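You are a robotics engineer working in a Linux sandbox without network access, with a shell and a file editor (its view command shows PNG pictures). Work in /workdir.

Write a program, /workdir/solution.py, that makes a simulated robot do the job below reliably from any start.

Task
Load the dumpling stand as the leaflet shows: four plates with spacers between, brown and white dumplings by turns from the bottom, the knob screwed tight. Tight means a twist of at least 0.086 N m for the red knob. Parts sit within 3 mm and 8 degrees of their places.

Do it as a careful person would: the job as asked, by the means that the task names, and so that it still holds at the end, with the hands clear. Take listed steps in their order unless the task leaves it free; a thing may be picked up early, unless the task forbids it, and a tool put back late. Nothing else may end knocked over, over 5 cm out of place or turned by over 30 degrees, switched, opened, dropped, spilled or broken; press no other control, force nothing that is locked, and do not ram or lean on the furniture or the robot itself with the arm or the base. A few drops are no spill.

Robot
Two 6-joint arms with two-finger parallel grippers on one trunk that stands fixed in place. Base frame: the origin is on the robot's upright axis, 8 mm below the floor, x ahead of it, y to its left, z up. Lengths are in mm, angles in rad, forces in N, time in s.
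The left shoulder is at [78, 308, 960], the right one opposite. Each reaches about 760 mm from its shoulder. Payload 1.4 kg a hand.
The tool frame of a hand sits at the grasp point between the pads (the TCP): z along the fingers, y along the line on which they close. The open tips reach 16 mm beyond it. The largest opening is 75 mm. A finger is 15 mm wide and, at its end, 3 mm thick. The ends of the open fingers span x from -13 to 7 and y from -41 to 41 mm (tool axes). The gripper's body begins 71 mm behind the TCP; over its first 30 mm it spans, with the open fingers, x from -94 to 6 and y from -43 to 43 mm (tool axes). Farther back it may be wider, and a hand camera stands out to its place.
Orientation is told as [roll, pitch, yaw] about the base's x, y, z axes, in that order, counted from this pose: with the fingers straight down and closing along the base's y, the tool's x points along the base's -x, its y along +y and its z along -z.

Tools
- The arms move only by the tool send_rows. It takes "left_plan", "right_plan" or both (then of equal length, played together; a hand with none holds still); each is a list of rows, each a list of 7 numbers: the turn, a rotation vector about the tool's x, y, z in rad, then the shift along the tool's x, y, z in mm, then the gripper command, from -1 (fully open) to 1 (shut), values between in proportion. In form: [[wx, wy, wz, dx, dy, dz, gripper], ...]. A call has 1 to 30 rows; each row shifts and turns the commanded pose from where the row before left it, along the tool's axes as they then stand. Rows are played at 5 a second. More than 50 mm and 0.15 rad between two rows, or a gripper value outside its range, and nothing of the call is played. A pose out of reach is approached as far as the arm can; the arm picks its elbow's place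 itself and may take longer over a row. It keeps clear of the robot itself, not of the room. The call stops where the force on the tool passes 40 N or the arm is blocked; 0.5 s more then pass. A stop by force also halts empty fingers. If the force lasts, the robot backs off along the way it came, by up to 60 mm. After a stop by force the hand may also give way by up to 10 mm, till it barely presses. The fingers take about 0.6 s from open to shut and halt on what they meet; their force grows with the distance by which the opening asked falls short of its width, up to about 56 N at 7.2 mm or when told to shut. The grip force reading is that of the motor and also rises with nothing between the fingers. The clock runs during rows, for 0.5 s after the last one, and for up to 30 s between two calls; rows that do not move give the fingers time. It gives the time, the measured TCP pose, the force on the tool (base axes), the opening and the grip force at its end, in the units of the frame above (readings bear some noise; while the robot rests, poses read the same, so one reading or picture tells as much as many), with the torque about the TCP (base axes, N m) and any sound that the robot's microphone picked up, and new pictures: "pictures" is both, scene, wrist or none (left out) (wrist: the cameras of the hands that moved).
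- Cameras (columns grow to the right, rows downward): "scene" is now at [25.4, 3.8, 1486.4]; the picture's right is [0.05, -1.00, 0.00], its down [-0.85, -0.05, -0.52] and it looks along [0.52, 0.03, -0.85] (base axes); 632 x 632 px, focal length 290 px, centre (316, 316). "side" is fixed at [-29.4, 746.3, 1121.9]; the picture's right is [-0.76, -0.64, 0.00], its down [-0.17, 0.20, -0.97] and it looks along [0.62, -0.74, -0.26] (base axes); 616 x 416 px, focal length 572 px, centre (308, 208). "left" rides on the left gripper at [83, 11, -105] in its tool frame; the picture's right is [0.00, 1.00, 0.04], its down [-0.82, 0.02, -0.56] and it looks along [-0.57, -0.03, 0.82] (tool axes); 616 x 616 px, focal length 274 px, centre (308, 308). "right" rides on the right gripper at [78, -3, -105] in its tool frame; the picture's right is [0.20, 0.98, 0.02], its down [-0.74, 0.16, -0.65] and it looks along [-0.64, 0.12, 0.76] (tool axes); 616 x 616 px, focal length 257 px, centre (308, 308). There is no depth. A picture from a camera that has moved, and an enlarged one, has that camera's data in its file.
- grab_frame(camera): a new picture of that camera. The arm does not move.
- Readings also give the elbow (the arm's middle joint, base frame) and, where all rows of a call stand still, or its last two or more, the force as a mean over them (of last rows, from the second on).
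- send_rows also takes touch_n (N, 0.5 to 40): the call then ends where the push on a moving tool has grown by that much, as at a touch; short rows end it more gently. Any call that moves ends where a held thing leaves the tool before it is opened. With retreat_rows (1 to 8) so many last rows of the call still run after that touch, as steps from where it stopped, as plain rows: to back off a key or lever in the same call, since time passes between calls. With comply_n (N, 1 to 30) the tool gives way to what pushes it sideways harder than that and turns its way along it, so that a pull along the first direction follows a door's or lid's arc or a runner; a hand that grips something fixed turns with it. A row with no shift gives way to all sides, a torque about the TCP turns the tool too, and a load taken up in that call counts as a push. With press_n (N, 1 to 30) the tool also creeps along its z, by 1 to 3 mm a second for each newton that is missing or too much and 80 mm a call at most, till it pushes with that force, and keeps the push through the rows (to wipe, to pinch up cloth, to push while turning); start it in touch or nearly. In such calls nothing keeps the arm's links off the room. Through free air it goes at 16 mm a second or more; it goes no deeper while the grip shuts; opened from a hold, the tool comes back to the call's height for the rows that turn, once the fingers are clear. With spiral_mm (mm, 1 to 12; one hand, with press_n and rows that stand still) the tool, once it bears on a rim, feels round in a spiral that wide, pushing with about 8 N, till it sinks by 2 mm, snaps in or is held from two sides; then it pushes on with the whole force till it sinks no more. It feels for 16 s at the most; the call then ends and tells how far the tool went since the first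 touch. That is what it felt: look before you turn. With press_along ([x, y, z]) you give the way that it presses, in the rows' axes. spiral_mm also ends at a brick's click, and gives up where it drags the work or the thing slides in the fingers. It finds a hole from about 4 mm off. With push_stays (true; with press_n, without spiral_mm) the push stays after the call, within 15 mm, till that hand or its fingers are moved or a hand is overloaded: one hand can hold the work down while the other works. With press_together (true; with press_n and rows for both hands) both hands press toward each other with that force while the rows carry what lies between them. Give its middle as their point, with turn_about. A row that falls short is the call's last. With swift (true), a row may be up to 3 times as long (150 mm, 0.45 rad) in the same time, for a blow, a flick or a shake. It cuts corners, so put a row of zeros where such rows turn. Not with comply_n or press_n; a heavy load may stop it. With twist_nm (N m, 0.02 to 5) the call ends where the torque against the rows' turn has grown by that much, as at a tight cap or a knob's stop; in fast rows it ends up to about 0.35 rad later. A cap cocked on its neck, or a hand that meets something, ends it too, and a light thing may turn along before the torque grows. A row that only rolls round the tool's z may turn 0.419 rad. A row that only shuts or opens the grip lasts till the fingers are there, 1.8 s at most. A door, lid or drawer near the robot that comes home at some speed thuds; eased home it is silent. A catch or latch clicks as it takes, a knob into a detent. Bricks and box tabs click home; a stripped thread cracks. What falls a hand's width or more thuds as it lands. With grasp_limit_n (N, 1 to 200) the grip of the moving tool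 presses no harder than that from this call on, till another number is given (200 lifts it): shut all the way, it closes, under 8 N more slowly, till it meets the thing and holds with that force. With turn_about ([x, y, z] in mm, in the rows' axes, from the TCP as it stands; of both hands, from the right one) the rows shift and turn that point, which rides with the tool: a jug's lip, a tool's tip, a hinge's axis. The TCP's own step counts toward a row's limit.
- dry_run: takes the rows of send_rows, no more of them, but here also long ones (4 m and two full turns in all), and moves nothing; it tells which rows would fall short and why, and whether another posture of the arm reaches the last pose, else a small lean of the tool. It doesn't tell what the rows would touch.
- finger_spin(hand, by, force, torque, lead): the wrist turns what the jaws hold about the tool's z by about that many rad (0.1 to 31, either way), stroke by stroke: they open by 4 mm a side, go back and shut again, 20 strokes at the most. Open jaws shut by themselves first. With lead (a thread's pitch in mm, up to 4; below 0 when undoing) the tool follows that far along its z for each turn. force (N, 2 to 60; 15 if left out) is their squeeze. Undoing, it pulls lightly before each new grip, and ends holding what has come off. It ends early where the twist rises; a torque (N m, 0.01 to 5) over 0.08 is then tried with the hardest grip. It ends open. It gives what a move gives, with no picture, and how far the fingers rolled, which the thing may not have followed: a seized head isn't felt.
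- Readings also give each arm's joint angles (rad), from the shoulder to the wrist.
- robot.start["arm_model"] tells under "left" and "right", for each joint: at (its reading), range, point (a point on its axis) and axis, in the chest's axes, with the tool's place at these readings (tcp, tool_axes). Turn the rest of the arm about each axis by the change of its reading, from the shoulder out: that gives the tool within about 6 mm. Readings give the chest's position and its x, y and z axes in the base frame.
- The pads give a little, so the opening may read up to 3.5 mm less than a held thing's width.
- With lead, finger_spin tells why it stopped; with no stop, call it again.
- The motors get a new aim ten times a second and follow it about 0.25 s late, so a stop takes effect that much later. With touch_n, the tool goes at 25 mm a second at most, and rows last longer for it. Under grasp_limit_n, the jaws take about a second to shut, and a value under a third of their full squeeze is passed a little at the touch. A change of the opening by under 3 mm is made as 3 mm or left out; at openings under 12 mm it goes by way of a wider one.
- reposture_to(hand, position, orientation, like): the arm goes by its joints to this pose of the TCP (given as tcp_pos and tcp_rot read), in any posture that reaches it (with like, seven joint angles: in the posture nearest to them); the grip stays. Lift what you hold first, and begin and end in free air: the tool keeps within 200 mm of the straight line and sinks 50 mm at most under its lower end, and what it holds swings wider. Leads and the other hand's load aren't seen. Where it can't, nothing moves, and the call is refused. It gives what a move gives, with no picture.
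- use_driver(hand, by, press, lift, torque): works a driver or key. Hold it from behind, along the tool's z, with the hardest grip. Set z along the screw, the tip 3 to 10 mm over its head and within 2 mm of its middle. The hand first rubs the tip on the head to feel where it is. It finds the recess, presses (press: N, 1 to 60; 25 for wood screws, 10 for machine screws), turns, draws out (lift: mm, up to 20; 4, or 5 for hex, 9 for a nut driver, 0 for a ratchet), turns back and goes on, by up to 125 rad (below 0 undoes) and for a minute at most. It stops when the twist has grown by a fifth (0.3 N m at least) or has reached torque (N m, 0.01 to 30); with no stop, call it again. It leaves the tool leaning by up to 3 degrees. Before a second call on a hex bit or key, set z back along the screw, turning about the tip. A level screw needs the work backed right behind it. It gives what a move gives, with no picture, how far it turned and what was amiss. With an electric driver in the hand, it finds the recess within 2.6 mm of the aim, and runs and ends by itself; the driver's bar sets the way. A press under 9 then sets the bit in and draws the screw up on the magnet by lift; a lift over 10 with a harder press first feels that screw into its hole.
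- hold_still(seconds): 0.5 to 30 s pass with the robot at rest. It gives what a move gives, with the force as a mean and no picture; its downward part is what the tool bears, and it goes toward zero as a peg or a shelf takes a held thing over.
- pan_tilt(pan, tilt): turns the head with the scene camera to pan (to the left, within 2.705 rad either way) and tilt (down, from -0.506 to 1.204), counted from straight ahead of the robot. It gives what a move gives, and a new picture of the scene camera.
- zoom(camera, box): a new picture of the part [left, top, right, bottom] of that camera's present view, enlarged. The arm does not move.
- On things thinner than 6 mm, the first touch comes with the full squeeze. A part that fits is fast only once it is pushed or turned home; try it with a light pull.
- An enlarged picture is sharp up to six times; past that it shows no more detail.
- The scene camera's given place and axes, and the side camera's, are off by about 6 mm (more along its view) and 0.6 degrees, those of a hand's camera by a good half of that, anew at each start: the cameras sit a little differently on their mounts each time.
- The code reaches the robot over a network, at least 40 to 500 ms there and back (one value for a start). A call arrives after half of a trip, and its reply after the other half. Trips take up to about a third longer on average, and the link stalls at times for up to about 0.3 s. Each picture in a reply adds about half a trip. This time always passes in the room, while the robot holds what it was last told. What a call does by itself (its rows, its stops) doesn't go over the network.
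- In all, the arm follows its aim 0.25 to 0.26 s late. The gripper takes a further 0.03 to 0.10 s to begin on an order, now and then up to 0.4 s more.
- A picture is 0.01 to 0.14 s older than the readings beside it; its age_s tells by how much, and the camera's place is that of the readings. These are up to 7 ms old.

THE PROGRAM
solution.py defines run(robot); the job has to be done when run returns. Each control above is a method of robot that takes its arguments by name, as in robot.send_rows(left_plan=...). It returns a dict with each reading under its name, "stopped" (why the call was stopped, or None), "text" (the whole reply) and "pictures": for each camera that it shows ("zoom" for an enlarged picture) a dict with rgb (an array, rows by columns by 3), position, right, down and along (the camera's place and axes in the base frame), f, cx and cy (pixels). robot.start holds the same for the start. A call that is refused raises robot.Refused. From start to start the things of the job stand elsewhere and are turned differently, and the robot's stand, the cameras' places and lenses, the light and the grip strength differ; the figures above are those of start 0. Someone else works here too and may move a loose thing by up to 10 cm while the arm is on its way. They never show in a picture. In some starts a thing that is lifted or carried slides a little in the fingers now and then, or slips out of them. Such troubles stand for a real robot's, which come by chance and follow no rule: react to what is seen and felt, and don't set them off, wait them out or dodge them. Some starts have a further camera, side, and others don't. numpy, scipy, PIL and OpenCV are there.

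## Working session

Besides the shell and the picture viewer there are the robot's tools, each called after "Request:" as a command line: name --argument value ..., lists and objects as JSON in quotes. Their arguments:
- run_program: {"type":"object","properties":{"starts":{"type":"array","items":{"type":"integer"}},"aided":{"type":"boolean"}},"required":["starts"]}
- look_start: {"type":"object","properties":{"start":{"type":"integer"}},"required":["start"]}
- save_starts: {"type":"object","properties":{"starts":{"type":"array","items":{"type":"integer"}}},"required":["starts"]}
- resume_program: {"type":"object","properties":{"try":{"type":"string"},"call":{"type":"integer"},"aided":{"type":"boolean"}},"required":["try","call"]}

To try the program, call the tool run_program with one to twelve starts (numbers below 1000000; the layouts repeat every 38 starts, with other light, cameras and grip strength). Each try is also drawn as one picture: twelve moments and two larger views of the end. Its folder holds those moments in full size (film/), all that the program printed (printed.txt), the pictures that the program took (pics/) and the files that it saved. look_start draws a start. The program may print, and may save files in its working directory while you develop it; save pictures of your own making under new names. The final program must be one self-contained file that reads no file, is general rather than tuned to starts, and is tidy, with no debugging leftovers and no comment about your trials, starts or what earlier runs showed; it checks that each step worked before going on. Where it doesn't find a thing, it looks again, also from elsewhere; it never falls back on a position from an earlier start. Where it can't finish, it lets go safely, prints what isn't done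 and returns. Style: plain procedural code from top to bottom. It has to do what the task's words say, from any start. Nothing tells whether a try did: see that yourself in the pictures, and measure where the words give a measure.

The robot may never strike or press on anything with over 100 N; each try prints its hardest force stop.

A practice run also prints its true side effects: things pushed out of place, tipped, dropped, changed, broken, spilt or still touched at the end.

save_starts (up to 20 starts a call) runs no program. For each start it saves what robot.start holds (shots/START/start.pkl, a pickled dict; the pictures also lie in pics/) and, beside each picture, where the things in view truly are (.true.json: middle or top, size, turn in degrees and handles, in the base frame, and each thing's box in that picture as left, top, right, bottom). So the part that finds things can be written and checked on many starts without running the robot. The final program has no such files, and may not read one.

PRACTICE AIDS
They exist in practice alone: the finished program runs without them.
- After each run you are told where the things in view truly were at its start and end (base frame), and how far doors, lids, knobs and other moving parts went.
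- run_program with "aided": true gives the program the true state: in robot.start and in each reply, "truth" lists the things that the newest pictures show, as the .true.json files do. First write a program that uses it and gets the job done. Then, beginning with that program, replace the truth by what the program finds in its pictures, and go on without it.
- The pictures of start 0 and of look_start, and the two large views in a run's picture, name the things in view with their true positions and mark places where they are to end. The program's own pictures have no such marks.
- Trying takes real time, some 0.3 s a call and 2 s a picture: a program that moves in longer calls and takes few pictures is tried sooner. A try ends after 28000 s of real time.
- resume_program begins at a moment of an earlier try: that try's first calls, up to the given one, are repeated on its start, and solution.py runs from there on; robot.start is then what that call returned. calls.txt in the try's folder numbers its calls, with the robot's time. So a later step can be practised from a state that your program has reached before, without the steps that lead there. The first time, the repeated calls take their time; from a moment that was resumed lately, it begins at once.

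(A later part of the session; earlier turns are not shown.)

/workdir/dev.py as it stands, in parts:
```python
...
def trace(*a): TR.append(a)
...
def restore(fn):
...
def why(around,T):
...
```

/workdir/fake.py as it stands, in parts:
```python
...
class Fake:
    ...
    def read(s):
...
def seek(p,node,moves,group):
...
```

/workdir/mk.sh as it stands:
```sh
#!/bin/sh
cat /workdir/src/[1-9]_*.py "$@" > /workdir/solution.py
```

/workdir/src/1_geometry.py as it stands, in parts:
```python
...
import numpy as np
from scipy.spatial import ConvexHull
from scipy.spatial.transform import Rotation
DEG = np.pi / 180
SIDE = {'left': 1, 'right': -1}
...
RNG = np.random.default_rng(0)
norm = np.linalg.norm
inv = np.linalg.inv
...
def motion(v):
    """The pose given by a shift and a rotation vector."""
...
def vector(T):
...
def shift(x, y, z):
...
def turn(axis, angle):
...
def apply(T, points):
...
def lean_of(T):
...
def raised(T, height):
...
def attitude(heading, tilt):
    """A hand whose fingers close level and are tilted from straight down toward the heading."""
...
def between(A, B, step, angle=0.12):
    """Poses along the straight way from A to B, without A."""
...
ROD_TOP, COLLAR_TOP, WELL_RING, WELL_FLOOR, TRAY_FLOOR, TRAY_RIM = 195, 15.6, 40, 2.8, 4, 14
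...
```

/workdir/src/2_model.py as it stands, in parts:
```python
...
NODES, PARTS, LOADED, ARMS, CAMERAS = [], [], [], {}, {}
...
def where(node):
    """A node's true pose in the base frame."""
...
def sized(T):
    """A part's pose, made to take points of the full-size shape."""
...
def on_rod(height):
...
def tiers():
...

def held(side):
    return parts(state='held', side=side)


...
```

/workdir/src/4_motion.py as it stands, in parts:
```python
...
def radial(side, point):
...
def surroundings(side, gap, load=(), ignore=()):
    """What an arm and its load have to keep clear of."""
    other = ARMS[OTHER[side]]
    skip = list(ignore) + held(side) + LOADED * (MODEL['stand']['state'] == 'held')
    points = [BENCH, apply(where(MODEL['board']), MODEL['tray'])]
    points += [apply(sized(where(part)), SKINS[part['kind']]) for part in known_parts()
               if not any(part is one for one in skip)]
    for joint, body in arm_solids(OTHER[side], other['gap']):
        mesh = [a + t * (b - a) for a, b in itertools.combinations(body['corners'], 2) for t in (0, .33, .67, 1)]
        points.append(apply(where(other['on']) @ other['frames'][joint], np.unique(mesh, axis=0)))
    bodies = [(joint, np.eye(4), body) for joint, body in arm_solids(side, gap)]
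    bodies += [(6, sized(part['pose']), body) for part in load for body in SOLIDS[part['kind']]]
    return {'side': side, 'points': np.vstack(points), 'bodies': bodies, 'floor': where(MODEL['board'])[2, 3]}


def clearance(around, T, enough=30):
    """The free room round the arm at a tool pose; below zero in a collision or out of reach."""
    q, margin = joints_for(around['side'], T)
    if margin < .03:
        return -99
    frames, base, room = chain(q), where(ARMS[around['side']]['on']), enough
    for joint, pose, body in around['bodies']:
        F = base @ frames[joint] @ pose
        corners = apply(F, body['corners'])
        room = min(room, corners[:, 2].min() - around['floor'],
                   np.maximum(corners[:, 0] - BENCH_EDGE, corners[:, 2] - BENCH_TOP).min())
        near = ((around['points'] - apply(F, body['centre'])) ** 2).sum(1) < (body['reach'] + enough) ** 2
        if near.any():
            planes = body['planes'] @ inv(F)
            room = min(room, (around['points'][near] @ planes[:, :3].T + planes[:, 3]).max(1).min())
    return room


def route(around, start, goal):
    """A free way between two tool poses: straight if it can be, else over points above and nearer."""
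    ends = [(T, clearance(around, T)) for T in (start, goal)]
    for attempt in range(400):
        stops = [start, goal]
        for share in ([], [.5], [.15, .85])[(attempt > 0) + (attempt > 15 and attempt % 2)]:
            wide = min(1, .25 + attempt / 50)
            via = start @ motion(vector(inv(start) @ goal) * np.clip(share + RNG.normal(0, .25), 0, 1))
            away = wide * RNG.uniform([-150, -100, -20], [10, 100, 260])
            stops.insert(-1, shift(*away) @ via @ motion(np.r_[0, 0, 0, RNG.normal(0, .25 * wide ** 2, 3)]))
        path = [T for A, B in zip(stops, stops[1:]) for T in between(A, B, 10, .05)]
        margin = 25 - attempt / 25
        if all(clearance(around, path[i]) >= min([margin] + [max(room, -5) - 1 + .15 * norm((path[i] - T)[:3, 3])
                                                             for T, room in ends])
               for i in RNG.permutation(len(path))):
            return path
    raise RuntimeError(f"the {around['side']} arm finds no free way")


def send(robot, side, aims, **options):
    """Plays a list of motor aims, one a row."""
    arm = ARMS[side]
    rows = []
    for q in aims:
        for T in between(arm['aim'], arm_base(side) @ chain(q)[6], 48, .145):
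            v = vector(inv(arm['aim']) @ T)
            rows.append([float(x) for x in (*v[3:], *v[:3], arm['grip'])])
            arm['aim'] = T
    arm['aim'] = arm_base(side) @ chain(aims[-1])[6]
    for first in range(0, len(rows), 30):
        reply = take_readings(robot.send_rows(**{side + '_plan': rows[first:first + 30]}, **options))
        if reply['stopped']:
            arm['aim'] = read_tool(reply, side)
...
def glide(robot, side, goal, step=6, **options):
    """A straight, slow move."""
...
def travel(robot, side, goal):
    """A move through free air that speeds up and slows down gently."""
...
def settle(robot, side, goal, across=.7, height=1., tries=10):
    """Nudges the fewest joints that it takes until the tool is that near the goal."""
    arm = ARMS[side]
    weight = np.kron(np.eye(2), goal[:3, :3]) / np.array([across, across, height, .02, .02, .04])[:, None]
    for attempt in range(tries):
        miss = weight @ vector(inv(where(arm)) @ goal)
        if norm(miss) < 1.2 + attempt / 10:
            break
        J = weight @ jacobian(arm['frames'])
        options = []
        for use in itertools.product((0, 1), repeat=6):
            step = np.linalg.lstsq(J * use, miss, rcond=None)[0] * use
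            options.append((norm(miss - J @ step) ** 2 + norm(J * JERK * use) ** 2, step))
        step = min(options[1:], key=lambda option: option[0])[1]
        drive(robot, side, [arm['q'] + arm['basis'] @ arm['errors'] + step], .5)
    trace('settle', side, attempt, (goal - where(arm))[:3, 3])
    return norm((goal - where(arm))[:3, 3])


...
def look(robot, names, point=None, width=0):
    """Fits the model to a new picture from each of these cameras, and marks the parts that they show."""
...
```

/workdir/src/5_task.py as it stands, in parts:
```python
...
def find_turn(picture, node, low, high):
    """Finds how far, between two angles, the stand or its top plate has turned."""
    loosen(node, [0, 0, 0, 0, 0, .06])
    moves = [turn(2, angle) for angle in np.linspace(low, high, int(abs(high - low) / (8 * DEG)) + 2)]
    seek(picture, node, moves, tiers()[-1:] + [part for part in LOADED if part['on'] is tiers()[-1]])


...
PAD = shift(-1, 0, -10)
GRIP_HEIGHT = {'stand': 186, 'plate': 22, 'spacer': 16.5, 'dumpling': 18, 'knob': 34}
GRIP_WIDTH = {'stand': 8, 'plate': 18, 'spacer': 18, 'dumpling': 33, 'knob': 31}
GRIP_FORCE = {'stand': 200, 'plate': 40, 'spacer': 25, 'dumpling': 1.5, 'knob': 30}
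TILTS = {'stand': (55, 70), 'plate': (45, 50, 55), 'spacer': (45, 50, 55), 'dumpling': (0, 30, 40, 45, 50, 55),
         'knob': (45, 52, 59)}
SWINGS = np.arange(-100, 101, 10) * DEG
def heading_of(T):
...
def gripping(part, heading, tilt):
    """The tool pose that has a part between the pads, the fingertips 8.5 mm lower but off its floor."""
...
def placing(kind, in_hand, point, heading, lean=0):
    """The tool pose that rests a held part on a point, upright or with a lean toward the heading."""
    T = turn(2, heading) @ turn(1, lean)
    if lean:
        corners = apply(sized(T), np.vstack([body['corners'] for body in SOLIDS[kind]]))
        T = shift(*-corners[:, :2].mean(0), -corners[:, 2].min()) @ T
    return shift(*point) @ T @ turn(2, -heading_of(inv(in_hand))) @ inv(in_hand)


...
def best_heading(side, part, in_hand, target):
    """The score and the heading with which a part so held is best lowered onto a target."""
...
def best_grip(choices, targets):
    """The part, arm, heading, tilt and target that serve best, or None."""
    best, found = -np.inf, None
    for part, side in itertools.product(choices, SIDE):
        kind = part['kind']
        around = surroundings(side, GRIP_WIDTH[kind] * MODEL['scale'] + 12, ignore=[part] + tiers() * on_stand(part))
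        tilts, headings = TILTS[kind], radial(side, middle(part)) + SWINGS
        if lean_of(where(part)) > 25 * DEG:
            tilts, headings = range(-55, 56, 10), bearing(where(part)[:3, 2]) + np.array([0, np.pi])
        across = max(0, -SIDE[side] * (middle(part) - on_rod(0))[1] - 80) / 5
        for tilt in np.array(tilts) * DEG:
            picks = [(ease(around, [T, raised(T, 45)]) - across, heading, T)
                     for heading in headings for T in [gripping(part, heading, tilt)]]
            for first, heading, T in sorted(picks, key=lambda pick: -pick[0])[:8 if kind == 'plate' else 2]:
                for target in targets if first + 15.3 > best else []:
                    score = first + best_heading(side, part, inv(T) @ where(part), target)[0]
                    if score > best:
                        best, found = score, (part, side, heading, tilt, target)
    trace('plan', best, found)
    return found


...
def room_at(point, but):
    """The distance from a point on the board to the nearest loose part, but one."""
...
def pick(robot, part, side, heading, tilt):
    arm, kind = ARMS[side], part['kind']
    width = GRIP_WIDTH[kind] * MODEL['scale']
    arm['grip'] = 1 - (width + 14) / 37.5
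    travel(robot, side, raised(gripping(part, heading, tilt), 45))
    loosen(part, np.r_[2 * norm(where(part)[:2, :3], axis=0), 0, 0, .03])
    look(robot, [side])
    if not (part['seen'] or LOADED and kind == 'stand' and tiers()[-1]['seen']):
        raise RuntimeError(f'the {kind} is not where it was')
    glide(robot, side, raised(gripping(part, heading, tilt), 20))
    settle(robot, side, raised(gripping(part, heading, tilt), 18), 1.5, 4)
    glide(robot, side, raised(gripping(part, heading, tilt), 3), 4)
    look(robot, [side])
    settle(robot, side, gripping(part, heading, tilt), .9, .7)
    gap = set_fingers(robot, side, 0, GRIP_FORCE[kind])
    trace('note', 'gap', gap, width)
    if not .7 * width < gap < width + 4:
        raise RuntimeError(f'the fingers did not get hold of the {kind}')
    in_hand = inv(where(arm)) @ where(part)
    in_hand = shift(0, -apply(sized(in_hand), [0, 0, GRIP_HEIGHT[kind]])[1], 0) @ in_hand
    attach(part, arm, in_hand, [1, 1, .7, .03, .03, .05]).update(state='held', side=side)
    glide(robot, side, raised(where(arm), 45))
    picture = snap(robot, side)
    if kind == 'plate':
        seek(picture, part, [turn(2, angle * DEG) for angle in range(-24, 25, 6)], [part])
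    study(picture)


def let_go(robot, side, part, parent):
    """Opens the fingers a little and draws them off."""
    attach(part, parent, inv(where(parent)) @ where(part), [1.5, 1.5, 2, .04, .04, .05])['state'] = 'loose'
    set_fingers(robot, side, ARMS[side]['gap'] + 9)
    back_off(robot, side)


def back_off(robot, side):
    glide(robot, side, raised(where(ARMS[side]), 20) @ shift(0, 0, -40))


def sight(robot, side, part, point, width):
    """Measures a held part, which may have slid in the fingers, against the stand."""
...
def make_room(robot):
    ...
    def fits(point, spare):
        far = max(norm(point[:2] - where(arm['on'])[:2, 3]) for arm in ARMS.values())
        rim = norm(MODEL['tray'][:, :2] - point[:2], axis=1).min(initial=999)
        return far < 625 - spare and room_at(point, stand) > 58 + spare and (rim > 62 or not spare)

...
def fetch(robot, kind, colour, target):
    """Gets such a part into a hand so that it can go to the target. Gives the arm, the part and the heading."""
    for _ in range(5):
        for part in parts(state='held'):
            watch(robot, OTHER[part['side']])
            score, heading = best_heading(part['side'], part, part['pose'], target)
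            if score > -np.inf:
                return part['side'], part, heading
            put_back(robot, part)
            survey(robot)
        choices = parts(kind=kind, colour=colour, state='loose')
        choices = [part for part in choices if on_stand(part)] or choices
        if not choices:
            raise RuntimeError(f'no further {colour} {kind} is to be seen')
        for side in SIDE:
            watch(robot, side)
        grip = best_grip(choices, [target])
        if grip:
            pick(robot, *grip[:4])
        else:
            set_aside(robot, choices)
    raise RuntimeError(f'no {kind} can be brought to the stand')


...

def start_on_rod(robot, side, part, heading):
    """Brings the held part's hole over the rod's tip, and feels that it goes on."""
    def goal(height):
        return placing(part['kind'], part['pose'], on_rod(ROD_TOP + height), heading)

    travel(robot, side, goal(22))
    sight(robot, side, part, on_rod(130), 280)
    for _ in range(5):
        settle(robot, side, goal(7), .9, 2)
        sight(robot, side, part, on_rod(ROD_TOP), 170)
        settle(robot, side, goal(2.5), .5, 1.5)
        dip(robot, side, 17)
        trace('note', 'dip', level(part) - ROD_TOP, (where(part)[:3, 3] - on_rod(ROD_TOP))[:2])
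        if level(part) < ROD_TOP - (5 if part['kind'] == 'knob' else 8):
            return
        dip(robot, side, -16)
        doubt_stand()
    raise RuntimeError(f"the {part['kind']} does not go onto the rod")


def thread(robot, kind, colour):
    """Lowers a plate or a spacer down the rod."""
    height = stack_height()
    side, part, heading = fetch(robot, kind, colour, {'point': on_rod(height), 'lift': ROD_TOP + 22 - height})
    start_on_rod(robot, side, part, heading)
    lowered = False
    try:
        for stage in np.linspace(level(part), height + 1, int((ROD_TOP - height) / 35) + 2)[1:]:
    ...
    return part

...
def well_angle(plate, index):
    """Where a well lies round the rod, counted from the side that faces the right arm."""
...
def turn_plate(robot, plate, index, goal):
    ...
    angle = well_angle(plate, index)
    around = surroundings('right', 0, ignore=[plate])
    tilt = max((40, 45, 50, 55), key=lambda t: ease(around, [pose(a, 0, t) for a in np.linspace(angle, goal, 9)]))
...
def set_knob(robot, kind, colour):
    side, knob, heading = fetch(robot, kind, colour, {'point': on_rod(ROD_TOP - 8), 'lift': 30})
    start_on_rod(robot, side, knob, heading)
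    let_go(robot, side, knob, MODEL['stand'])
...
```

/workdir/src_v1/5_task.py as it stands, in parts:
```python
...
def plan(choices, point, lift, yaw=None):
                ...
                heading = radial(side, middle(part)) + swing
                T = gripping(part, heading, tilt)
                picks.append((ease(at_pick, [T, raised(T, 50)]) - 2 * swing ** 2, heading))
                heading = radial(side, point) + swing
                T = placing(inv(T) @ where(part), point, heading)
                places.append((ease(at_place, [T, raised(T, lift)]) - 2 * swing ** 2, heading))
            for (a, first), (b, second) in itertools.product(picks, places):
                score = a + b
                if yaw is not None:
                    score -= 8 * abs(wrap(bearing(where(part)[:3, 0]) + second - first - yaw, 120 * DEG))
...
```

```bash
cd /workdir && cat > ed.py <<'E'
G='/workdir/src/1_geometry.py'; M='/workdir/src/2_model.py'; V='/workdir/src/3_vision.py'; O='/workdir/src/4_motion.py'; K='/workdir/src/5_task.py'; D='/workdir/src/9_dev.py'
def sub(f,a,b):
    s=open(f).read(); assert s.count(a)==1,(f,a,s.count(a)); open(f,'w').write(s.replace(a,b))
def redef(f,name,new):
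    import re
    s=open(f).read(); a=s.index('\ndef '+name+'(')+1; m=re.search(r'\n\n\n\S',s[a:]); b=a+m.start()+1 if m else len(s)
    open(f,'w').write(s[:a]+new.lstrip('\n')+s[b:] if new else s[:a]+s[b+2:])
E
python3 - <<'E'
from ed import *
redef(O,'route','''
def route(around, start, goal):
    """A free way between two tool poses: straight if it can be, else over points above and nearer."""
    ends = [(T, clearance(around, T)) for T in (start, goal)]

    def free(A, B, margin):
        path = between(A, B, 10, .05)
        return all(clearance(around, path[i]) >= min([margin] + [max(room, -5) - 1 + .12 * norm((path[i] - T)[:3, 3])
                                                                 for T, room in ends])
                   for i in RNG.permutation(len(path)))

    ways = ([[start]], [[goal]])
    stops = [start, goal] if free(start, goal, 25) else None
    for attempt in range(300):
        if stops:
            return [T for A, B in zip(stops, stops[1:]) for T in between(A, B, 10, .05)]
        margin, wide = 25 - attempt / 18, min(1, .3 + attempt / 40) * RNG.uniform(.3, 1)
        via = start @ motion(vector(inv(start) @ goal) * np.clip(RNG.uniform(-.3, 1.3), 0, 1))
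        via = shift(*wide * RNG.uniform([-150, -120, -20], [15, 120, 260])) @ via
        via = via @ motion(np.r_[0, 0, 0, RNG.normal(0, .25 * wide ** 2, 3)])
        links = [next((way + [via] for way in known[:12] if free(way[-1], via, margin)), None) for known in ways]
        for known, link in zip(ways, links):
            known += [link] if link else []
        stops = links[0] + links[1][-2::-1] if all(links) else None
    raise RuntimeError(f"the {around['side']} arm finds no free way")


def way_out(around, T):
    """A pose above and behind a grip, from which the hand comes and goes most freely."""
    options = [raised(T, up) @ shift(0, 0, -back) for up, back in ((35, 20), (45, 0), (20, 40), (5, 55))]
    return max(options, key=lambda out: sum(clearance(around, P, 12) for P in between(T, out, 12)))
''')
sub(K,"""    travel(robot, side, raised(gripping(part, heading, tilt), 45))
""","""    T = gripping(part, heading, tilt)
    out = (way_out(surroundings(side, width + 14, ignore=[part]), T) - T)[:3, 3]

    def goal(share):
        return shift(*share * out) @ gripping(part, heading, tilt)

    travel(robot, side, goal(1))
""")
sub(K,"""    glide(robot, side, raised(gripping(part, heading, tilt), 20))
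    settle(robot, side, raised(gripping(part, heading, tilt), 18), 1.5, 4)
    glide(robot, side, raised(gripping(part, heading, tilt), 3), 4)
    look(robot, [side])
    settle(robot, side, gripping(part, heading, tilt), .9, .7)
""","""    glide(robot, side, goal(.45))
    settle(robot, side, goal(.45), 2, 3)
    glide(robot, side, raised(goal(0), 3), 4)
    look(robot, [side])
    settle(robot, side, goal(0), .9, .7)
""")
sub(K,"    glide(robot, side, raised(where(arm), 45))\n    picture","    glide(robot, side, raised(where(arm), 30))\n    picture")
sub(K,"[T, raised(T, 45)]","[T, raised(T, 30)]")
redef(K,'back_off','''
def back_off(robot, side):
    arm = ARMS[side]
    glide(robot, side, way_out(surroundings(side, arm['gap'], held(side)), where(arm)))
''')
sub(K,"""TILTS = {'stand': (55, 70), 'plate': (45, 50, 55), 'spacer': (45, 50, 55), 'dumpling': (0, 30, 40, 45, 50, 55),
         'knob': (45, 52, 59)}""","""TILTS = {'stand': (55, 70, 85), 'plate': (45, 50, 53, 54.5), 'spacer': (45, 50, 53, 54.5),
         'dumpling': (0, 30, 40, 45, 50, 55), 'knob': (45, 52, 57)}""")
sub(K,"'spacer': 16.5,","'spacer': 19.5,")
sub(K,"return far < 625 - spare and room_at(point, stand) > 58 + spare","return far < 668 - spare and room_at(point, stand) > 58 + spare")
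E
export OMP_NUM_THREADS=1 OPENBLAS_NUM_THREADS=1; (for s in 0 6 13; do python3 fake.py $s; done) & (for s in 2 7 3; do python3 fake.py $s; done); wait; for s in 0 6 13 2 7 3; do echo == $s; grep -E "TROUBLE|Error|END|cand|FOUND|-inf|PLAN.* st" /tmp/fake$s/trace.txt | head -12| cut -c1-150; grep PLAN /tmp/fake$s/trace.txt | awk '{printf "%s:%d ",$5,$4}'; done
```

```text
0 calls 337 pics 220 sim 876 cpu 51
2 calls 319 pics 214 sim 866 cpu 102
7 calls 319 pics 214 sim 843 cpu 57
6 calls 323 pics 214 sim 894 cpu 146
13 calls 340 pics 221 sim 903 cpu 58
RuntimeError: the right arm finds no free way
3 calls 209 pics 148 sim 557 cpu 130
== 0
[16 52s] PLAN 30.50 st4 [649. -34. 754.] left [-30.  70.] [629. -24. 748.] 
[337 876s] END 20 cpu 51.45
st4:30 pl2:22 br8:30 br10:30 br5:30 sp18:22 pl3:24 wh14:30 wh16:30 wh13:30 sp20:26 pl0:23 br9:30 br6:30 br7:30 sp19:26 pl1:22 wh11:30 wh12:30 wh15:29 kn17:30 == 6
[323 894s] END 20 cpu 136.12
pl3:24 br7:29 br9:29 br8:30 sp19:25 pl1:27 wh11:30 wh13:30 wh14:30 sp20:28 pl0:26 br6:29 br5:30 br10:29 sp18:23 pl2:25 wh15:29 wh16:28 wh12:28 kn17:29 == 13
[6 7s] FOUND kn17 0.47 [ 428. -118.  751.] lean 80.07 0.97
[340 903s] END 20 cpu 56.73
pl2:22 br6:30 br5:30 br9:30 sp18:24 pl1:23 wh16:30 wh15:30 wh14:30 sp20:28 pl0:23 pl0:24 br8:30 br7:30 br10:29 sp19:27 pl3:23 wh13:30 wh12:30 wh11:30 kn17:27 == 2
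[319 866s] END 20 cpu 98.79
pl0:26 br5:30 br9:30 br7:30 sp20:24 pl1:28 wh14:30 wh16:30 wh12:30 sp19:25 pl2:28 br6:30 br8:30 br10:29 sp18:14 pl3:26 wh15:30 wh13:29 wh11:29 kn17:30 == 7
[319 843s] END 20 cpu 52.55
pl3:21 br10:30 br8:30 br9:30 sp19:22 pl0:27 wh14:30 wh12:30 wh15:30 sp18:26 pl1:26 br5:29 br6:27 br7:27 sp20:26 pl2:25 wh11:28 wh13:30 wh16:26 kn17:30 == 3
[201 536s] NOTE TROUBLE the right arm finds no free way
[204 549s] NOTE TROUBLE the right arm finds no free way
[205 551s] NOTE TROUBLE the right arm finds no free way
[206 552s] NOTE TROUBLE the right arm finds no free way
[207 554s] NOTE TROUBLE the right arm finds no free way
[208 556s] NOTE TROUBLE the right arm finds no free way
[209 557s] NOTE TROUBLE the right arm finds no free way
    raise RuntimeError(f"the {around['side']} arm finds no free way")
RuntimeError: the right arm finds no free way
[209 557s] END 12 cpu 125.83
pl3:23 br9:29 br6:29 br8:30 sp19:22 pl1:27 wh13:30 wh12:30 wh11:30 sp18:28 pl2:28 br5:30 
```

```bash
cd /workdir && export OMP_NUM_THREADS=1 OPENBLAS_NUM_THREADS=1; grep -v drive /tmp/fake3/trace.txt | grep -A12 "STEP 12" | head -14 | cut -c1-150;  grep -v drive /tmp/fake13/trace.txt | grep -A12 "STEP 10" | cut -c1-150; cat > t8.py <<'E'
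from dev import *
restore('/tmp/fake3/c0205.pkl')
for s in SIDE: print(where(ARMS[s])[:3,3],heading_of(where(ARMS[s]))/DEG, why(surroundings(s,ARMS[s]['gap']),where(ARMS[s])))
E
python3 t8.py
```

```text
[201 536s] STEP 12 dumpling []
[201 536s] NOTE TROUBLE the right arm finds no free way
[201 536s] STEP 12 dumpling []
[204 549s] NOTE TROUBLE the right arm finds no free way
[204 549s] STEP 12 dumpling []
[205 551s] NOTE TROUBLE the right arm finds no free way
[205 551s] STEP 12 dumpling []
[206 552s] NOTE TROUBLE the right arm finds no free way
[206 552s] STEP 12 dumpling []
[207 554s] NOTE TROUBLE the right arm finds no free way
[207 554s] STEP 12 dumpling []
[208 556s] NOTE TROUBLE the right arm finds no free way
[208 556s] STEP 12 dumpling []
[209 557s] NOTE TROUBLE the right arm finds no free way
[174 468s] STEP 10 plate []
[174 468s] PLAN 23.40 pl0 [678. 222. 747.] left [-37.  54.] [ 581. -118.  842.] 
[176 475s]  settle pick<fetch left 0 [0.04 0.   0.11]
[180 480s]  settle pick<fetch left 3 [ 0.36 -0.04 -0.38]
[181 482s] NOTE gap 17.61 17.61
[185 492s]  settle set_down<put_back left 1 [ 0.08 -0.04  0.  ]
[192 522s] PLAN 24.51 pl0 [482.  82. 746.] left [-17.  54.] [ 581. -118.  842.] 
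[194 527s]  settle pick<fetch left 0 [ 0.   -0.01  0.11]
[196 531s]  settle pick<fetch left 1 [ 0.03 -0.02  0.  ]
[197 532s] NOTE gap 17.61 17.61
[200 541s]  settle start_on_rod<thread left 1 [ 0.02 -0.17 -0.11]
[202 543s]  settle start_on_rod<thread left 2 [ 0.05 -0.12 -0.13]
[203 545s] NOTE dip -15.12 [-1.56  0.77]
[ 230.42  470.08 1030.73] 39.97975676361796 ([30.0, 30.0, 30.0, 30.0, 30.0, 30.0, 30.0, 30.0], array([ 0.79, -0.18,  1.77,  1.28, -0.02,  0.08]), 0.26)
[ 230.35 -470.04 1031.18] -39.990885353308705 ([30.0, 30.0, 30.0, 30.0, 30.0, 30.0, 30.0, 30.0], array([-0.79, -0.18,  1.77,  1.28,  0.02, -0.08]), 0.26)
```

```bash
cd /workdir && export OMP_NUM_THREADS=1 OPENBLAS_NUM_THREADS=1; cat > t8.py <<'E'
from dev import *
restore('/tmp/fake3/c0205.pkl'); plate=tiers()[-1]
print([well_angle(plate,i)/DEG for i in range(3)],on_rod(0))
def pose(angle, height, tilt):
        toward = radial('right', on_rod(0))
        point = apply(shift(*where(plate)[:3, 3]) @ sized(turn(2, toward + angle)), [-WELL_RING, 0, WELL_FLOOR])
        return raised(shift(*point), height) @ attitude(toward + .45 * angle, tilt * DEG) @ shift(-6, 0, -15)
ar=surroundings('right',0,ignore=[plate])
for t in (40,50,55):
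  for a in (60,0,-60): print(t,a,why(ar,pose(a*DEG,0,t)))
E
python3 t8.py
```

```text
[np.float64(176.57013990532167), np.float64(-63.4298600946783), np.float64(56.57013990532159)] [587.61  94.46 735.84]
40 60 ([-99.0, -99.0, -99.0, -99.0, -99.0, -99.0, -99.0, -99.0], array([ 0.52,  1.35,  0.24,  0.95,  0.37, -0.48]), -0.07)
40 0 ([14.8, 17.5, 30.0, 30.0, 30.0, 30.0, 30.0, 30.0], array([0.64, 1.01, 0.92, 0.52, 0.  , 0.  ]), 0.25)
40 -60 ([-99.0, -99.0, -99.0, -99.0, -99.0, -99.0, -99.0, -99.0], array([ 0.76,  1.35,  0.24,  0.95, -0.37,  0.48]), -0.07)
50 60 ([5.6, 5.6, 30.0, 30.0, 30.0, 30.0, 30.0, 30.0], array([ 0.49,  1.05,  0.91,  0.41,  0.46, -0.43]), 0.24)
50 0 ([16.2, 17.5, 30.0, 30.0, 30.0, 30.0, 30.0, 30.0], array([ 0.64,  0.85,  1.31,  0.11, -0.  ,  0.  ]), 0.6)
50 -60 ([-5.2, -4.4, 30.0, 30.0, 30.0, 30.0, 30.0, 30.0], array([ 0.79,  1.05,  0.91,  0.41, -0.46,  0.43]), 0.24)
55 60 ([5.8, 5.8, 30.0, 30.0, 30.0, 30.0, 30.0, 30.0], array([ 0.48,  0.99,  1.09,  0.21,  0.51, -0.4 ]), 0.38)
55 0 ([16.9, 17.5, 30.0, 30.0, 30.0, 30.0, 30.0, 30.0], array([ 0.64,  0.81,  1.45, -0.08, -0.  ,  0.  ]), 0.69)
55 -60 ([-5.2, -4.4, 30.0, 30.0, 30.0, 30.0, 30.0, 30.0], array([ 0.81,  0.99,  1.09,  0.21, -0.51,  0.4 ]), 0.38)
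```

```bash
cd /workdir && python3 - <<'E'
from ed import *
sub(K,"around = surroundings('right', 0, ignore=[plate])","around = surroundings('right', 0, ignore=top_tier())")
sub(K,"seek(picture, node, moves, tiers()[-1:] + [part for part in LOADED if part['on'] is tiers()[-1]])","seek(picture, node, moves, top_tier())")
sub(M,"def held(side):","""def top_tier():
    return tiers()[-1:] + [part for part in LOADED if part['on'] is tiers()[-1]]


def held(side):""")
sub(K,"    if lean:\n","    if abs(lean) > 10 * DEG:\n")
sub(K,"""            score, heading = best_heading(part['side'], part, part['pose'], target)
            if score > -np.inf:
                return part['side'], part, heading
""","""            score, *hold = max((score - 100 * abs(lean), heading, lean) for lean in (0, .035, -.035) for score, heading
                               in [best_heading(part['side'], part, part['pose'], dict(target, lean=lean))])
            trace('note', 'hold', score, np.degrees(hold), 'tilt', 180 - lean_of(part['pose']) / DEG)
            if score > -np.inf:
                return part['side'], part, hold
""")
sub(K,"Gives the arm, the part and the heading.","Gives arm, part, and heading and lean.")
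s=open(K).read(); a=s.index('def start_on_rod'); t=s[a:]
t=t.replace("part, heading)","part, hold)").replace("knob, heading)","knob, hold)").replace(", heading = fetch",", hold = fetch").replace(", heading)",", *hold)")
open(K,'w').write(s[:a]+t)
sub(O,"height, .02, .02, .04]","height, .015, .015, .04]")
sub(O,"""        mesh = [a + t * (b - a) for a, b in itertools.combinations(body['corners'], 2) for t in (0, .33, .67, 1)]
        points.append(apply(where(other['on']) @ other['frames'][joint], np.unique(mesh, axis=0)))
""","""        mesh = (2 * body['corners'] + body['corners'][:, None]).reshape(-1, 3) / 3
        points.append(apply(where(other['on']) @ other['frames'][joint], mesh))
""")
sub(O,"""    return {'side': side, 'points': np.vstack(points), 'bodies'""","""    return {'side': side, 'points': cKDTree(np.vstack(points)), 'bodies'""")
sub(O,"""        near = ((around['points'] - apply(F, body['centre'])) ** 2).sum(1) < (body['reach'] + enough) ** 2
        if near.any():""","""        near = around['points'].query_ball_point(apply(F, body['centre']), body['reach'] + enough)
        if near:""")
sub(O,"around['points'][near]","around['points'].data[near]")
sub(G,"import ConvexHull","import ConvexHull, cKDTree")
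E
grep -n "hold" src/5_task.py | cut -c1-140; export OMP_NUM_THREADS=1 OPENBLAS_NUM_THREADS=1; python3 fake.py 13 & python3 fake.py 3; wait; for s in 13 3; do echo == $s; grep -E "TROUBLE|Error|END|cand|FOUND|-inf|PLAN.* st" /tmp/fake$s/trace.txt | head -12| cut -c1-150; done; ./mk.sh
```

```text
201:        raise RuntimeError(f'the fingers did not get hold of the {kind}')
295:            score, *hold = max((score - 100 * abs(lean), heading, lean) for lean in (0, .035, -.035) for score, heading
297:            trace('note', 'hold', score, np.degrees(hold), 'tilt', 180 - lean_of(part['pose']) / DEG)
299:                return part['side'], part, hold
332:def start_on_rod(robot, side, part, hold):
335:        return placing(part['kind'], part['pose'], on_rod(ROD_TOP + height), *hold)
355:    side, part, hold = fetch(robot, kind, colour, {'point': on_rod(height), 'lift': ROD_TOP + 22 - height})
356:    start_on_rod(robot, side, part, hold)
360:            glide(robot, side, placing(kind, part['pose'], on_rod(stage), *hold), 3)
439:    side, part, hold = fetch(robot, kind, colour, {'point': well_point(plate, index), 'lift': 35})
442:        return placing(kind, part['pose'], well_point(plate, index) + [0, 0, height], *hold)
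461:    side, knob, hold = fetch(robot, kind, colour, {'point': on_rod(ROD_TOP - 8), 'lift': 30})
462:    start_on_rod(robot, side, knob, hold)
3 calls 318 pics 214 sim 838 cpu 32
13 calls 322 pics 214 sim 850 cpu 32
== 13
[6 7s] FOUND kn17 0.47 [ 428. -118.  751.] lean 80.07 0.97
[322 850s] END 20 cpu 32.29
== 3
[318 838s] END 20 cpu 32.18
```

Request:
run_program --starts '[0,6,11,13,16,19]' --aided true

```text
start 0: the program ran to its end; ended at 1586 s after 882 calls; force stops 0; side effects: none; picture: runs/011_start0/film.png
truly, at the start (base frame, mm): stand foot middle [646.0, -34.0, 850.0], turned 178.0 degrees; steamer plate middle [676.0, 138.0, 767.0], turned -137.0 degrees; brown dumpling middle [570.0, -389.0, 777.0], turned -153.0 degrees; brown dumpling middle [514.0, -378.0, 777.0], turned 159.0 degrees; brown dumpling middle [438.0, -342.0, 777.0], turned 162.0 degrees; black spacer middle [520.0, 57.0, 766.0], turned 19.0 degrees; steamer plate middle [721.0, 285.0, 767.0], turned 97.0 degrees; white dumpling middle [597.0, -245.0, 777.0], turned -151.0 degrees; white dumpling middle [527.0, -228.0, 777.0], turned -138.0 degrees; white dumpling middle [478.0, -204.0, 777.0], turned -9.0 degrees; black spacer middle [495.0, 7.0, 766.0], turned -2.0 degrees; steamer plate middle [520.0, 166.0, 767.0], turned 74.0 degrees; brown dumpling middle [586.0, -299.0, 777.0], turned -153.0 degrees; brown dumpling middle [522.0, -306.0, 777.0], turned -134.0 degrees; brown dumpling middle [463.0, -268.0, 777.0], turned 32.0 degrees; black spacer middle [501.0, -55.0, 766.0], turned 27.0 degrees
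truly, at the end (base frame, mm): stand foot middle [615.0, -11.0, 850.0], turned 170.0 degrees; steamer plate middle [615.0, -12.0, 829.0], turned 116.0 degrees; brown dumpling middle [586.0, 11.0, 883.0], turned -137.0 degrees; brown dumpling middle [452.0, -383.0, 777.0], turned 152.0 degrees; brown dumpling middle [647.0, 7.0, 882.0], turned 133.0 degrees; black spacer middle [615.0, -11.0, 851.0], turned 26.0 degrees; steamer plate middle [721.0, 285.0, 767.0], turned 97.0 degrees; white dumpling middle [648.0, 7.0, 838.0], turned 89.0 degrees; white dumpling middle [531.0, -236.0, 777.0], turned -137.0 degrees; white dumpling middle [585.0, 12.0, 838.0], turned 4.0 degrees; black spacer middle [495.0, 7.0, 766.0], turned -2.0 degrees; steamer plate middle [615.0, -11.0, 873.0], turned -5.0 degrees; brown dumpling middle [584.0, 8.0, 793.0], turned -133.0 degrees; brown dumpling middle [648.0, 5.0, 793.0], turned 124.0 degrees; brown dumpling middle [614.0, -48.0, 793.0], turned 78.0 degrees; black spacer middle [615.0, -12.0, 806.0], turned 37.0 degrees
RuntimeError: the dumpling is not where it was

start 6: the program ran to its end; ended at 332 s after 142 calls; force stops 0; side effects: none; picture: runs/011_start6/film.png
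truly, at the start (base frame, mm): stand foot middle [427.0, -101.0, 841.0], turned -111.0 degrees; steamer plate middle [484.0, 66.0, 761.0], turned 81.0 degrees; brown dumpling middle [454.0, -468.0, 771.0], turned -15.0 degrees; brown dumpling middle [396.0, -485.0, 771.0], turned -121.0 degrees; brown dumpling middle [341.0, -468.0, 771.0], turned 132.0 degrees; black spacer middle [334.0, -45.0, 760.0], turned 152.0 degrees; steamer plate middle [491.0, 214.0, 761.0], turned -113.0 degrees; white dumpling middle [479.0, -351.0, 771.0], turned 120.0 degrees; white dumpling middle [400.0, -344.0, 771.0], turned 132.0 degrees; white dumpling middle [332.0, -330.0, 771.0], turned 24.0 degrees; black spacer middle [332.0, -114.0, 760.0], turned -42.0 degrees; steamer plate middle [334.0, 74.0, 761.0], turned 41.0 degrees; brown dumpling middle [460.0, -417.0, 771.0], turned 155.0 degrees; brown dumpling middle [411.0, -406.0, 771.0], turned -12.0 degrees; brown dumpling middle [330.0, -409.0, 771.0], turned 171.0 degrees; black spacer middle [336.0, -161.0, 760.0], turned -7.0 degrees
truly, at the end (base frame, mm): stand foot middle [388.0, -94.0, 841.0], turned -155.0 degrees; steamer plate middle [484.0, 66.0, 761.0], turned 81.0 degrees; brown dumpling middle [454.0, -468.0, 771.0], turned -15.0 degrees; brown dumpling middle [396.0, -485.0, 771.0], turned -121.0 degrees; brown dumpling middle [407.0, -65.0, 787.0], turned 97.0 degrees; black spacer middle [333.0, -43.0, 760.0], turned 155.0 degrees; steamer plate middle [388.0, -95.0, 778.0], turned 147.0 degrees; white dumpling middle [479.0, -351.0, 771.0], turned 120.0 degrees; white dumpling middle [400.0, -344.0, 771.0], turned 132.0 degrees; white dumpling middle [332.0, -330.0, 771.0], turned 24.0 degrees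; black spacer middle [324.0, -116.0, 760.0], turned -42.0 degrees; steamer plate middle [334.0, 74.0, 761.0], turned 41.0 degrees; brown dumpling middle [460.0, -417.0, 771.0], turned 155.0 degrees; brown dumpling middle [411.0, -406.0, 771.0], turned -12.0 degrees; brown dumpling middle [330.0, -409.0, 771.0], turned 171.0 degrees; black spacer middle [336.0, -161.0, 760.0], turned -7.0 degrees
RuntimeError: the right arm finds no free way

start 11: the program ran to its end; ended at 1115 s after 644 calls; force stops 0; side effects: none; picture: runs/011_start11/film.png
truly, at the start (base frame, mm): stand foot middle [539.0, -97.0, 836.0], turned -98.0 degrees; steamer plate middle [543.0, 88.0, 754.0], turned 48.0 degrees; brown dumpling middle [479.0, -413.0, 765.0], turned -31.0 degrees; brown dumpling middle [418.0, -396.0, 765.0], turned -117.0 degrees; brown dumpling middle [356.0, -407.0, 765.0], turned 65.0 degrees; black spacer middle [380.0, -20.0, 753.0], turned 141.0 degrees; steamer plate middle [548.0, 253.0, 754.0], turned -119.0 degrees; white dumpling middle [513.0, -299.0, 765.0], turned 121.0 degrees; white dumpling middle [443.0, -295.0, 765.0], turned 36.0 degrees; white dumpling middle [363.0, -272.0, 765.0], turned 89.0 degrees; black spacer middle [370.0, -67.0, 753.0], turned 131.0 degrees; steamer plate middle [395.0, 99.0, 754.0], turned 104.0 degrees; brown dumpling middle [494.0, -369.0, 765.0], turned -155.0 degrees; brown dumpling middle [439.0, -349.0, 765.0], turned -138.0 degrees; brown dumpling middle [384.0, -335.0, 765.0], turned 64.0 degrees; black spacer middle [372.0, -120.0, 753.0], turned -107.0 degrees
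truly, at the end (base frame, mm): stand foot middle [539.0, -94.0, 836.0], turned -102.0 degrees; steamer plate middle [538.0, -94.0, 859.0], turned -125.0 degrees; brown dumpling middle [508.0, -72.0, 868.0], turned -52.0 degrees; brown dumpling middle [535.0, -133.0, 780.0], turned -94.0 degrees; brown dumpling middle [507.0, -73.0, 780.0], turned 124.0 degrees; black spacer middle [539.0, -93.0, 793.0], turned 130.0 degrees; steamer plate middle [539.0, -94.0, 815.0], turned 115.0 degrees; white dumpling middle [572.0, -76.0, 912.0], turned 22.0 degrees; white dumpling middle [536.0, -132.0, 824.0], turned 70.0 degrees; white dumpling middle [536.0, -133.0, 912.0], turned 163.0 degrees; black spacer middle [539.0, -93.0, 837.0], turned 136.0 degrees; steamer plate middle [538.0, -94.0, 771.0], turned -4.0 degrees; brown dumpling middle [535.0, -132.0, 868.0], turned -108.0 degrees; brown dumpling middle [573.0, -78.0, 868.0], turned 128.0 degrees; brown dumpling middle [572.0, -78.0, 780.0], turned -40.0 degrees; black spacer middle [539.0, -93.0, 881.0], turned -143.0 degrees

start 13: the program ran to its end; ended at 363 s after 171 calls; force stops 0; side effects: none; picture: runs/011_start13/film.png
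truly, at the start (base frame, mm): stand foot middle [565.0, -111.0, 843.0], turned -9.0 degrees; steamer plate middle [630.0, 83.0, 760.0], turned 122.0 degrees; brown dumpling middle [554.0, -428.0, 771.0], turned -126.0 degrees; brown dumpling middle [491.0, -422.0, 771.0], turned -16.0 degrees; brown dumpling middle [431.0, -437.0, 771.0], turned -147.0 degrees; black spacer middle [475.0, -42.0, 759.0], turned -178.0 degrees; steamer plate middle [663.0, 227.0, 760.0], turned 122.0 degrees; white dumpling middle [563.0, -304.0, 771.0], turned -29.0 degrees; white dumpling middle [497.0, -304.0, 771.0], turned -124.0 degrees; white dumpling middle [419.0, -303.0, 771.0], turned 17.0 degrees; black spacer middle [467.0, -74.0, 759.0], turned 134.0 degrees; steamer plate middle [471.0, 86.0, 760.0], turned -12.0 degrees; brown dumpling middle [554.0, -364.0, 771.0], turned 136.0 degrees; brown dumpling middle [495.0, -361.0, 771.0], turned 26.0 degrees; brown dumpling middle [431.0, -349.0, 771.0], turned 160.0 degrees; black spacer middle [454.0, -134.0, 759.0], turned -58.0 degrees
truly, at the end (base frame, mm): stand foot middle [572.0, -113.0, 843.0], turned -2.0 degrees; steamer plate middle [630.0, 83.0, 760.0], turned 122.0 degrees; brown dumpling middle [554.0, -428.0, 771.0], turned -126.0 degrees; brown dumpling middle [582.0, -75.0, 787.0], turned -64.0 degrees; brown dumpling middle [431.0, -437.0, 771.0], turned -147.0 degrees; black spacer middle [475.0, -42.0, 759.0], turned -178.0 degrees; steamer plate middle [663.0, 227.0, 760.0], turned 122.0 degrees; white dumpling middle [563.0, -304.0, 771.0], turned -29.0 degrees; white dumpling middle [497.0, -304.0, 771.0], turned -124.0 degrees; white dumpling middle [419.0, -303.0, 771.0], turned 17.0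 degrees; black spacer middle [467.0, -74.0, 759.0], turned 134.0 degrees; steamer plate middle [572.0, -113.0, 778.0], turned -75.0 degrees; brown dumpling middle [554.0, -364.0, 771.0], turned 136.0 degrees; brown dumpling middle [495.0, -361.0, 771.0], turned 26.0 degrees; brown dumpling middle [431.0, -349.0, 771.0], turned 160.0 degrees; black spacer middle [454.0, -134.0, 759.0], turned -58.0 degrees
RuntimeError: the top plate is not where it was

start 16: the program ran to its end; ended at 1058 s after 667 calls; force stops 0; side effects: none; picture: runs/011_start16/film.png
truly, at the start (base frame, mm): stand foot middle [454.0, 82.0, 847.0], turned -93.0 degrees; steamer plate middle [492.0, 269.0, 763.0], turned -126.0 degrees; brown dumpling middle [502.0, -232.0, 773.0], turned -100.0 degrees; brown dumpling middle [439.0, -239.0, 773.0], turned -38.0 degrees; brown dumpling middle [387.0, -261.0, 773.0], turned 142.0 degrees; black spacer middle [339.0, 166.0, 762.0], turned 102.0 degrees; steamer plate middle [483.0, 425.0, 763.0], turned 151.0 degrees; white dumpling middle [496.0, -108.0, 773.0], turned -107.0 degrees; white dumpling middle [443.0, -108.0, 773.0], turned -49.0 degrees; white dumpling middle [382.0, -125.0, 773.0], turned -95.0 degrees; black spacer middle [357.0, 108.0, 762.0], turned 54.0 degrees; steamer plate middle [328.0, 271.0, 763.0], turned -161.0 degrees; brown dumpling middle [526.0, -168.0, 773.0], turned -115.0 degrees; brown dumpling middle [456.0, -184.0, 773.0], turned -65.0 degrees; brown dumpling middle [369.0, -183.0, 773.0], turned -26.0 degrees; black spacer middle [366.0, 49.0, 762.0], turned 54.0 degrees
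truly, at the end (base frame, mm): stand foot middle [455.0, 82.0, 847.0], turned -93.0 degrees; steamer plate middle [455.0, 82.0, 780.0], turned 132.0 degrees; brown dumpling middle [463.0, 44.0, 790.0], turned -59.0 degrees; brown dumpling middle [484.0, 109.0, 790.0], turned -132.0 degrees; brown dumpling middle [463.0, 44.0, 880.0], turned -168.0 degrees; black spacer middle [455.0, 83.0, 848.0], turned 70.0 degrees; steamer plate middle [455.0, 82.0, 826.0], turned 9.0 degrees; white dumpling middle [418.0, 95.0, 835.0], turned -96.0 degrees; white dumpling middle [418.0, 94.0, 926.0], turned -68.0 degrees; white dumpling middle [463.0, 43.0, 835.0], turned -87.0 degrees; black spacer middle [455.0, 83.0, 803.0], turned 35.0 degrees; steamer plate middle [455.0, 82.0, 871.0], turned 131.0 degrees; brown dumpling middle [484.0, 107.0, 880.0], turned 136.0 degrees; brown dumpling middle [417.0, 94.0, 790.0], turned -45.0 degrees; brown dumpling middle [418.0, 94.0, 880.0], turned -22.0 degrees; black spacer middle [455.0, 83.0, 894.0], turned 0.0 degrees

start 19: the program ran to its end; ended at 1131 s after 650 calls; force stops 0; side effects: none; picture: runs/011_start19/film.png
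truly, at the start (base frame, mm): stand foot middle [512.0, 56.0, 830.0], turned -69.0 degrees; steamer plate middle [492.0, 257.0, 750.0], turned -9.0 degrees; brown dumpling middle [422.0, -88.0, 760.0], turned 103.0 degrees; brown dumpling middle [504.0, -75.0, 760.0], turned -60.0 degrees; brown dumpling middle [554.0, -58.0, 760.0], turned -113.0 degrees; black spacer middle [367.0, 84.0, 749.0], turned 61.0 degrees; steamer plate middle [460.0, 402.0, 750.0], turned -121.0 degrees; white dumpling middle [442.0, -221.0, 760.0], turned 40.0 degrees; white dumpling middle [506.0, -219.0, 760.0], turned 15.0 degrees; white dumpling middle [583.0, -197.0, 760.0], turned -168.0 degrees; black spacer middle [388.0, 49.0, 749.0], turned 69.0 degrees; steamer plate middle [347.0, 214.0, 750.0], turned 41.0 degrees; brown dumpling middle [447.0, -147.0, 760.0], turned -156.0 degrees; brown dumpling middle [496.0, -149.0, 760.0], turned 14.0 degrees; brown dumpling middle [565.0, -130.0, 760.0], turned 131.0 degrees; black spacer middle [413.0, -8.0, 749.0], turned -65.0 degrees
truly, at the end (base frame, mm): stand foot middle [512.0, 56.0, 830.0], turned -69.0 degrees; steamer plate middle [512.0, 55.0, 810.0], turned -111.0 degrees; brown dumpling middle [520.0, 18.0, 775.0], turned 117.0 degrees; brown dumpling middle [541.0, 80.0, 775.0], turned -174.0 degrees; brown dumpling middle [478.0, 69.0, 861.0], turned -109.0 degrees; black spacer middle [513.0, 56.0, 831.0], turned 54.0 degrees; steamer plate middle [513.0, 55.0, 767.0], turned 131.0 degrees; white dumpling middle [541.0, 79.0, 818.0], turned -63.0 degrees; white dumpling middle [518.0, 19.0, 818.0], turned 48.0 degrees; white dumpling middle [540.0, 80.0, 904.0], turned 97.0 degrees; black spacer middle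 [513.0, 56.0, 788.0], turned 57.0 degrees; steamer plate middle [512.0, 55.0, 896.0], turned -109.0 degrees; brown dumpling middle [478.0, 68.0, 775.0], turned -146.0 degrees; brown dumpling middle [542.0, 79.0, 861.0], turned -105.0 degrees; brown dumpling middle [517.0, 18.0, 861.0], turned 154.0 degrees; black spacer middle [513.0, 56.0, 874.0], turned -66.0 degrees
```

```bash
cd /workdir; cat > sm.sh <<'E'
#!/bin/bash
# sm.sh run-prefix [max lines]
for d in /workdir/runs/$1*; do echo "== $(basename $d)"; awk '/STEP/{st=$4" "$5} /TROUBLE|TEXT|END|FOUND|^[A-Za-z]*Error/{print "("st") "$0}' $d/trace.txt | sed 's/; the commanded pose is now the measured one//; s/NOTE TROUBLE/!/' | cut -c1-${W:-150} | head -${2:-25}; done
E
chmod +x sm.sh; ./sm.sh 011
```

```text
== 011_start0
(0 plate) [31 80s] FOUND sp18 0.56 [542. -22. 761.] lean 0.47 0.94
(1 dumpling) [105 211s] TEXT send_rows ['stopped in row 8 (right hand): the held thing left the tool']
(1 dumpling) [105 211s] ! the right arm was stopped: stopped in row 8 (right hand): the held thing left the tool
(1 dumpling) [112 227s] FOUND br10 0.36 [ 460. -265.  770.] lean 3.86 0.91
(2 dumpling) [191 366s] ! the dumpling does not sit in the middle of its well
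(9 spacer) [400 717s] ! the spacer is not where it was
(9 spacer) [409 749s] ! the spacer is not where it was
(10 plate) [460 845s] TEXT send_rows ['stopped in row 5 (left hand): the held thing left the tool']
(10 plate) [460 845s] ! the left arm was stopped: stopped in row 5 (left hand): the held thing left the tool
(10 plate) [467 860s] FOUND pl0 0.39 [518. 166. 765.] lean 0.22 0.77
(11 dumpling) [511 939s] TEXT send_rows ['right hand out of reach, approached as far as the arm can: row 13 (row 13: the arm would meet the other arm;
(12 dumpling) [604 1070s] TEXT send_rows ['right hand out of reach, approached as far as the arm can: row 2 (row 2: the arm would meet the other arm; 
(12 dumpling) [634 1110s] ! the fingers did not get hold of the dumpling
(12 dumpling) [641 1126s] FOUND br6 0.43 [625.   8. 880.] lean 1.48 0.78
(12 dumpling) [641 1126s] FOUND br7 0.43 [ 571. -400.  771.] lean 1.42 0.97
(12 dumpling) [641 1126s] FOUND wh15 0.72 [ 545. -166.  770.] lean 2.51 0.94
(12 dumpling) [641 1126s] FOUND wh16 0.71 [ 525. -230.  771.] lean 1.50 0.99
(12 dumpling) [693 1218s] ! the dumpling is not where it was
(12 dumpling) [700 1236s] FOUND br6 0.38 [ 442. -375.  770.] lean 4.73 0.96
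(12 dumpling) [724 1286s] ! the top plate is not where it was
(12 dumpling) [782 1389s] ! the dumpling does not sit in the middle of its well
(12 dumpling) [787 1401s] FOUND br6 0.37 [ 452. -382.  771.] lean 4.14 0.97
(12 dumpling) [787 1401s] FOUND wh12 0.74 [ 480. -154.  771.] lean 0.45 1.00
(12 dumpling) [787 1401s] FOUND wh15 0.74 [ 548. -170.  771.] lean 3.13 0.95
(12 dumpling) [787 1401s] FOUND wh16 0.71 [ 530. -234.  771.] lean 0.43 0.98
== 011_start11
(20 screw) [644 1114s] END 20 cpu 73.08
== 011_start13
() [6 8s] FOUND kn17 0.45 [ 427. -118.  751.] lean 80.08 1.00
(2 dumpling) [83 161s] ! the top plate is not where it was
(2 dumpling) [93 186s] ! the top plate is not where it was
(2 dumpling) [102 205s] ! the top plate is not where it was
(2 dumpling) [111 223s] ! the top plate is not where it was
(2 dumpling) [138 274s] ! the top plate is not where it was
(2 dumpling) [161 333s] ! the top plate is not where it was
(2 dumpling) [171 363s] ! the top plate is not where it was
(2 dumpling) RuntimeError: the top plate is not where it was
(2 dumpling) [171 363s] END 2 cpu 36.65
== 011_start16
(12 dumpling) [439 702s] TEXT send_rows ['stopped in row 9 (right hand): the held thing left the tool']
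(12 dumpling) [439 702s] ! the right arm was stopped: stopped in row 9 (right hand): the held thing left the tool
(12 dumpling) [446 718s] FOUND br7 0.49 [ 382. -113.  769.] lean 0.16 1.00
(20 screw) [667 1057s] END 20 cpu 79.84
== 011_start19
() [6 10s] FOUND kn17 0.56 [339.  -2. 769.] lean 80.03 0.98
(20 screw) [650 1130s] END 20 cpu 72.73
== 011_start6
(2 dumpling) [86 192s] ! the top plate is not where it was
(2 dumpling) [110 248s] ! the top plate is not where it was
(2 dumpling) [117 266s] FOUND sp18 0.51 [ 324. -151.  780.] lean 0.54 0.94
(2 dumpling) [117 266s] FOUND sp19 0.44 [327. -36. 761.] lean 1.39 0.86
(2 dumpling) [117 266s] ! the right arm finds no free way
(2 dumpling) [121 278s] FOUND sp20 0.42 [319. -35. 779.] lean 0.67 0.87
(2 dumpling) [129 301s] ! the right arm finds no free way
(2 dumpling) [134 312s] FOUND sp19 0.36 [ 833. -136.  761.] lean 88.45 0.75
(2 dumpling) [134 312s] ! the right arm finds no free way
(2 dumpling) [138 324s] ! the right arm finds no free way
(2 dumpling) [142 330s] ! the right arm finds no free way
(2 dumpling) RuntimeError: the right arm finds no free way
(2 dumpling) [142 330s] END 2 cpu 58.19
```

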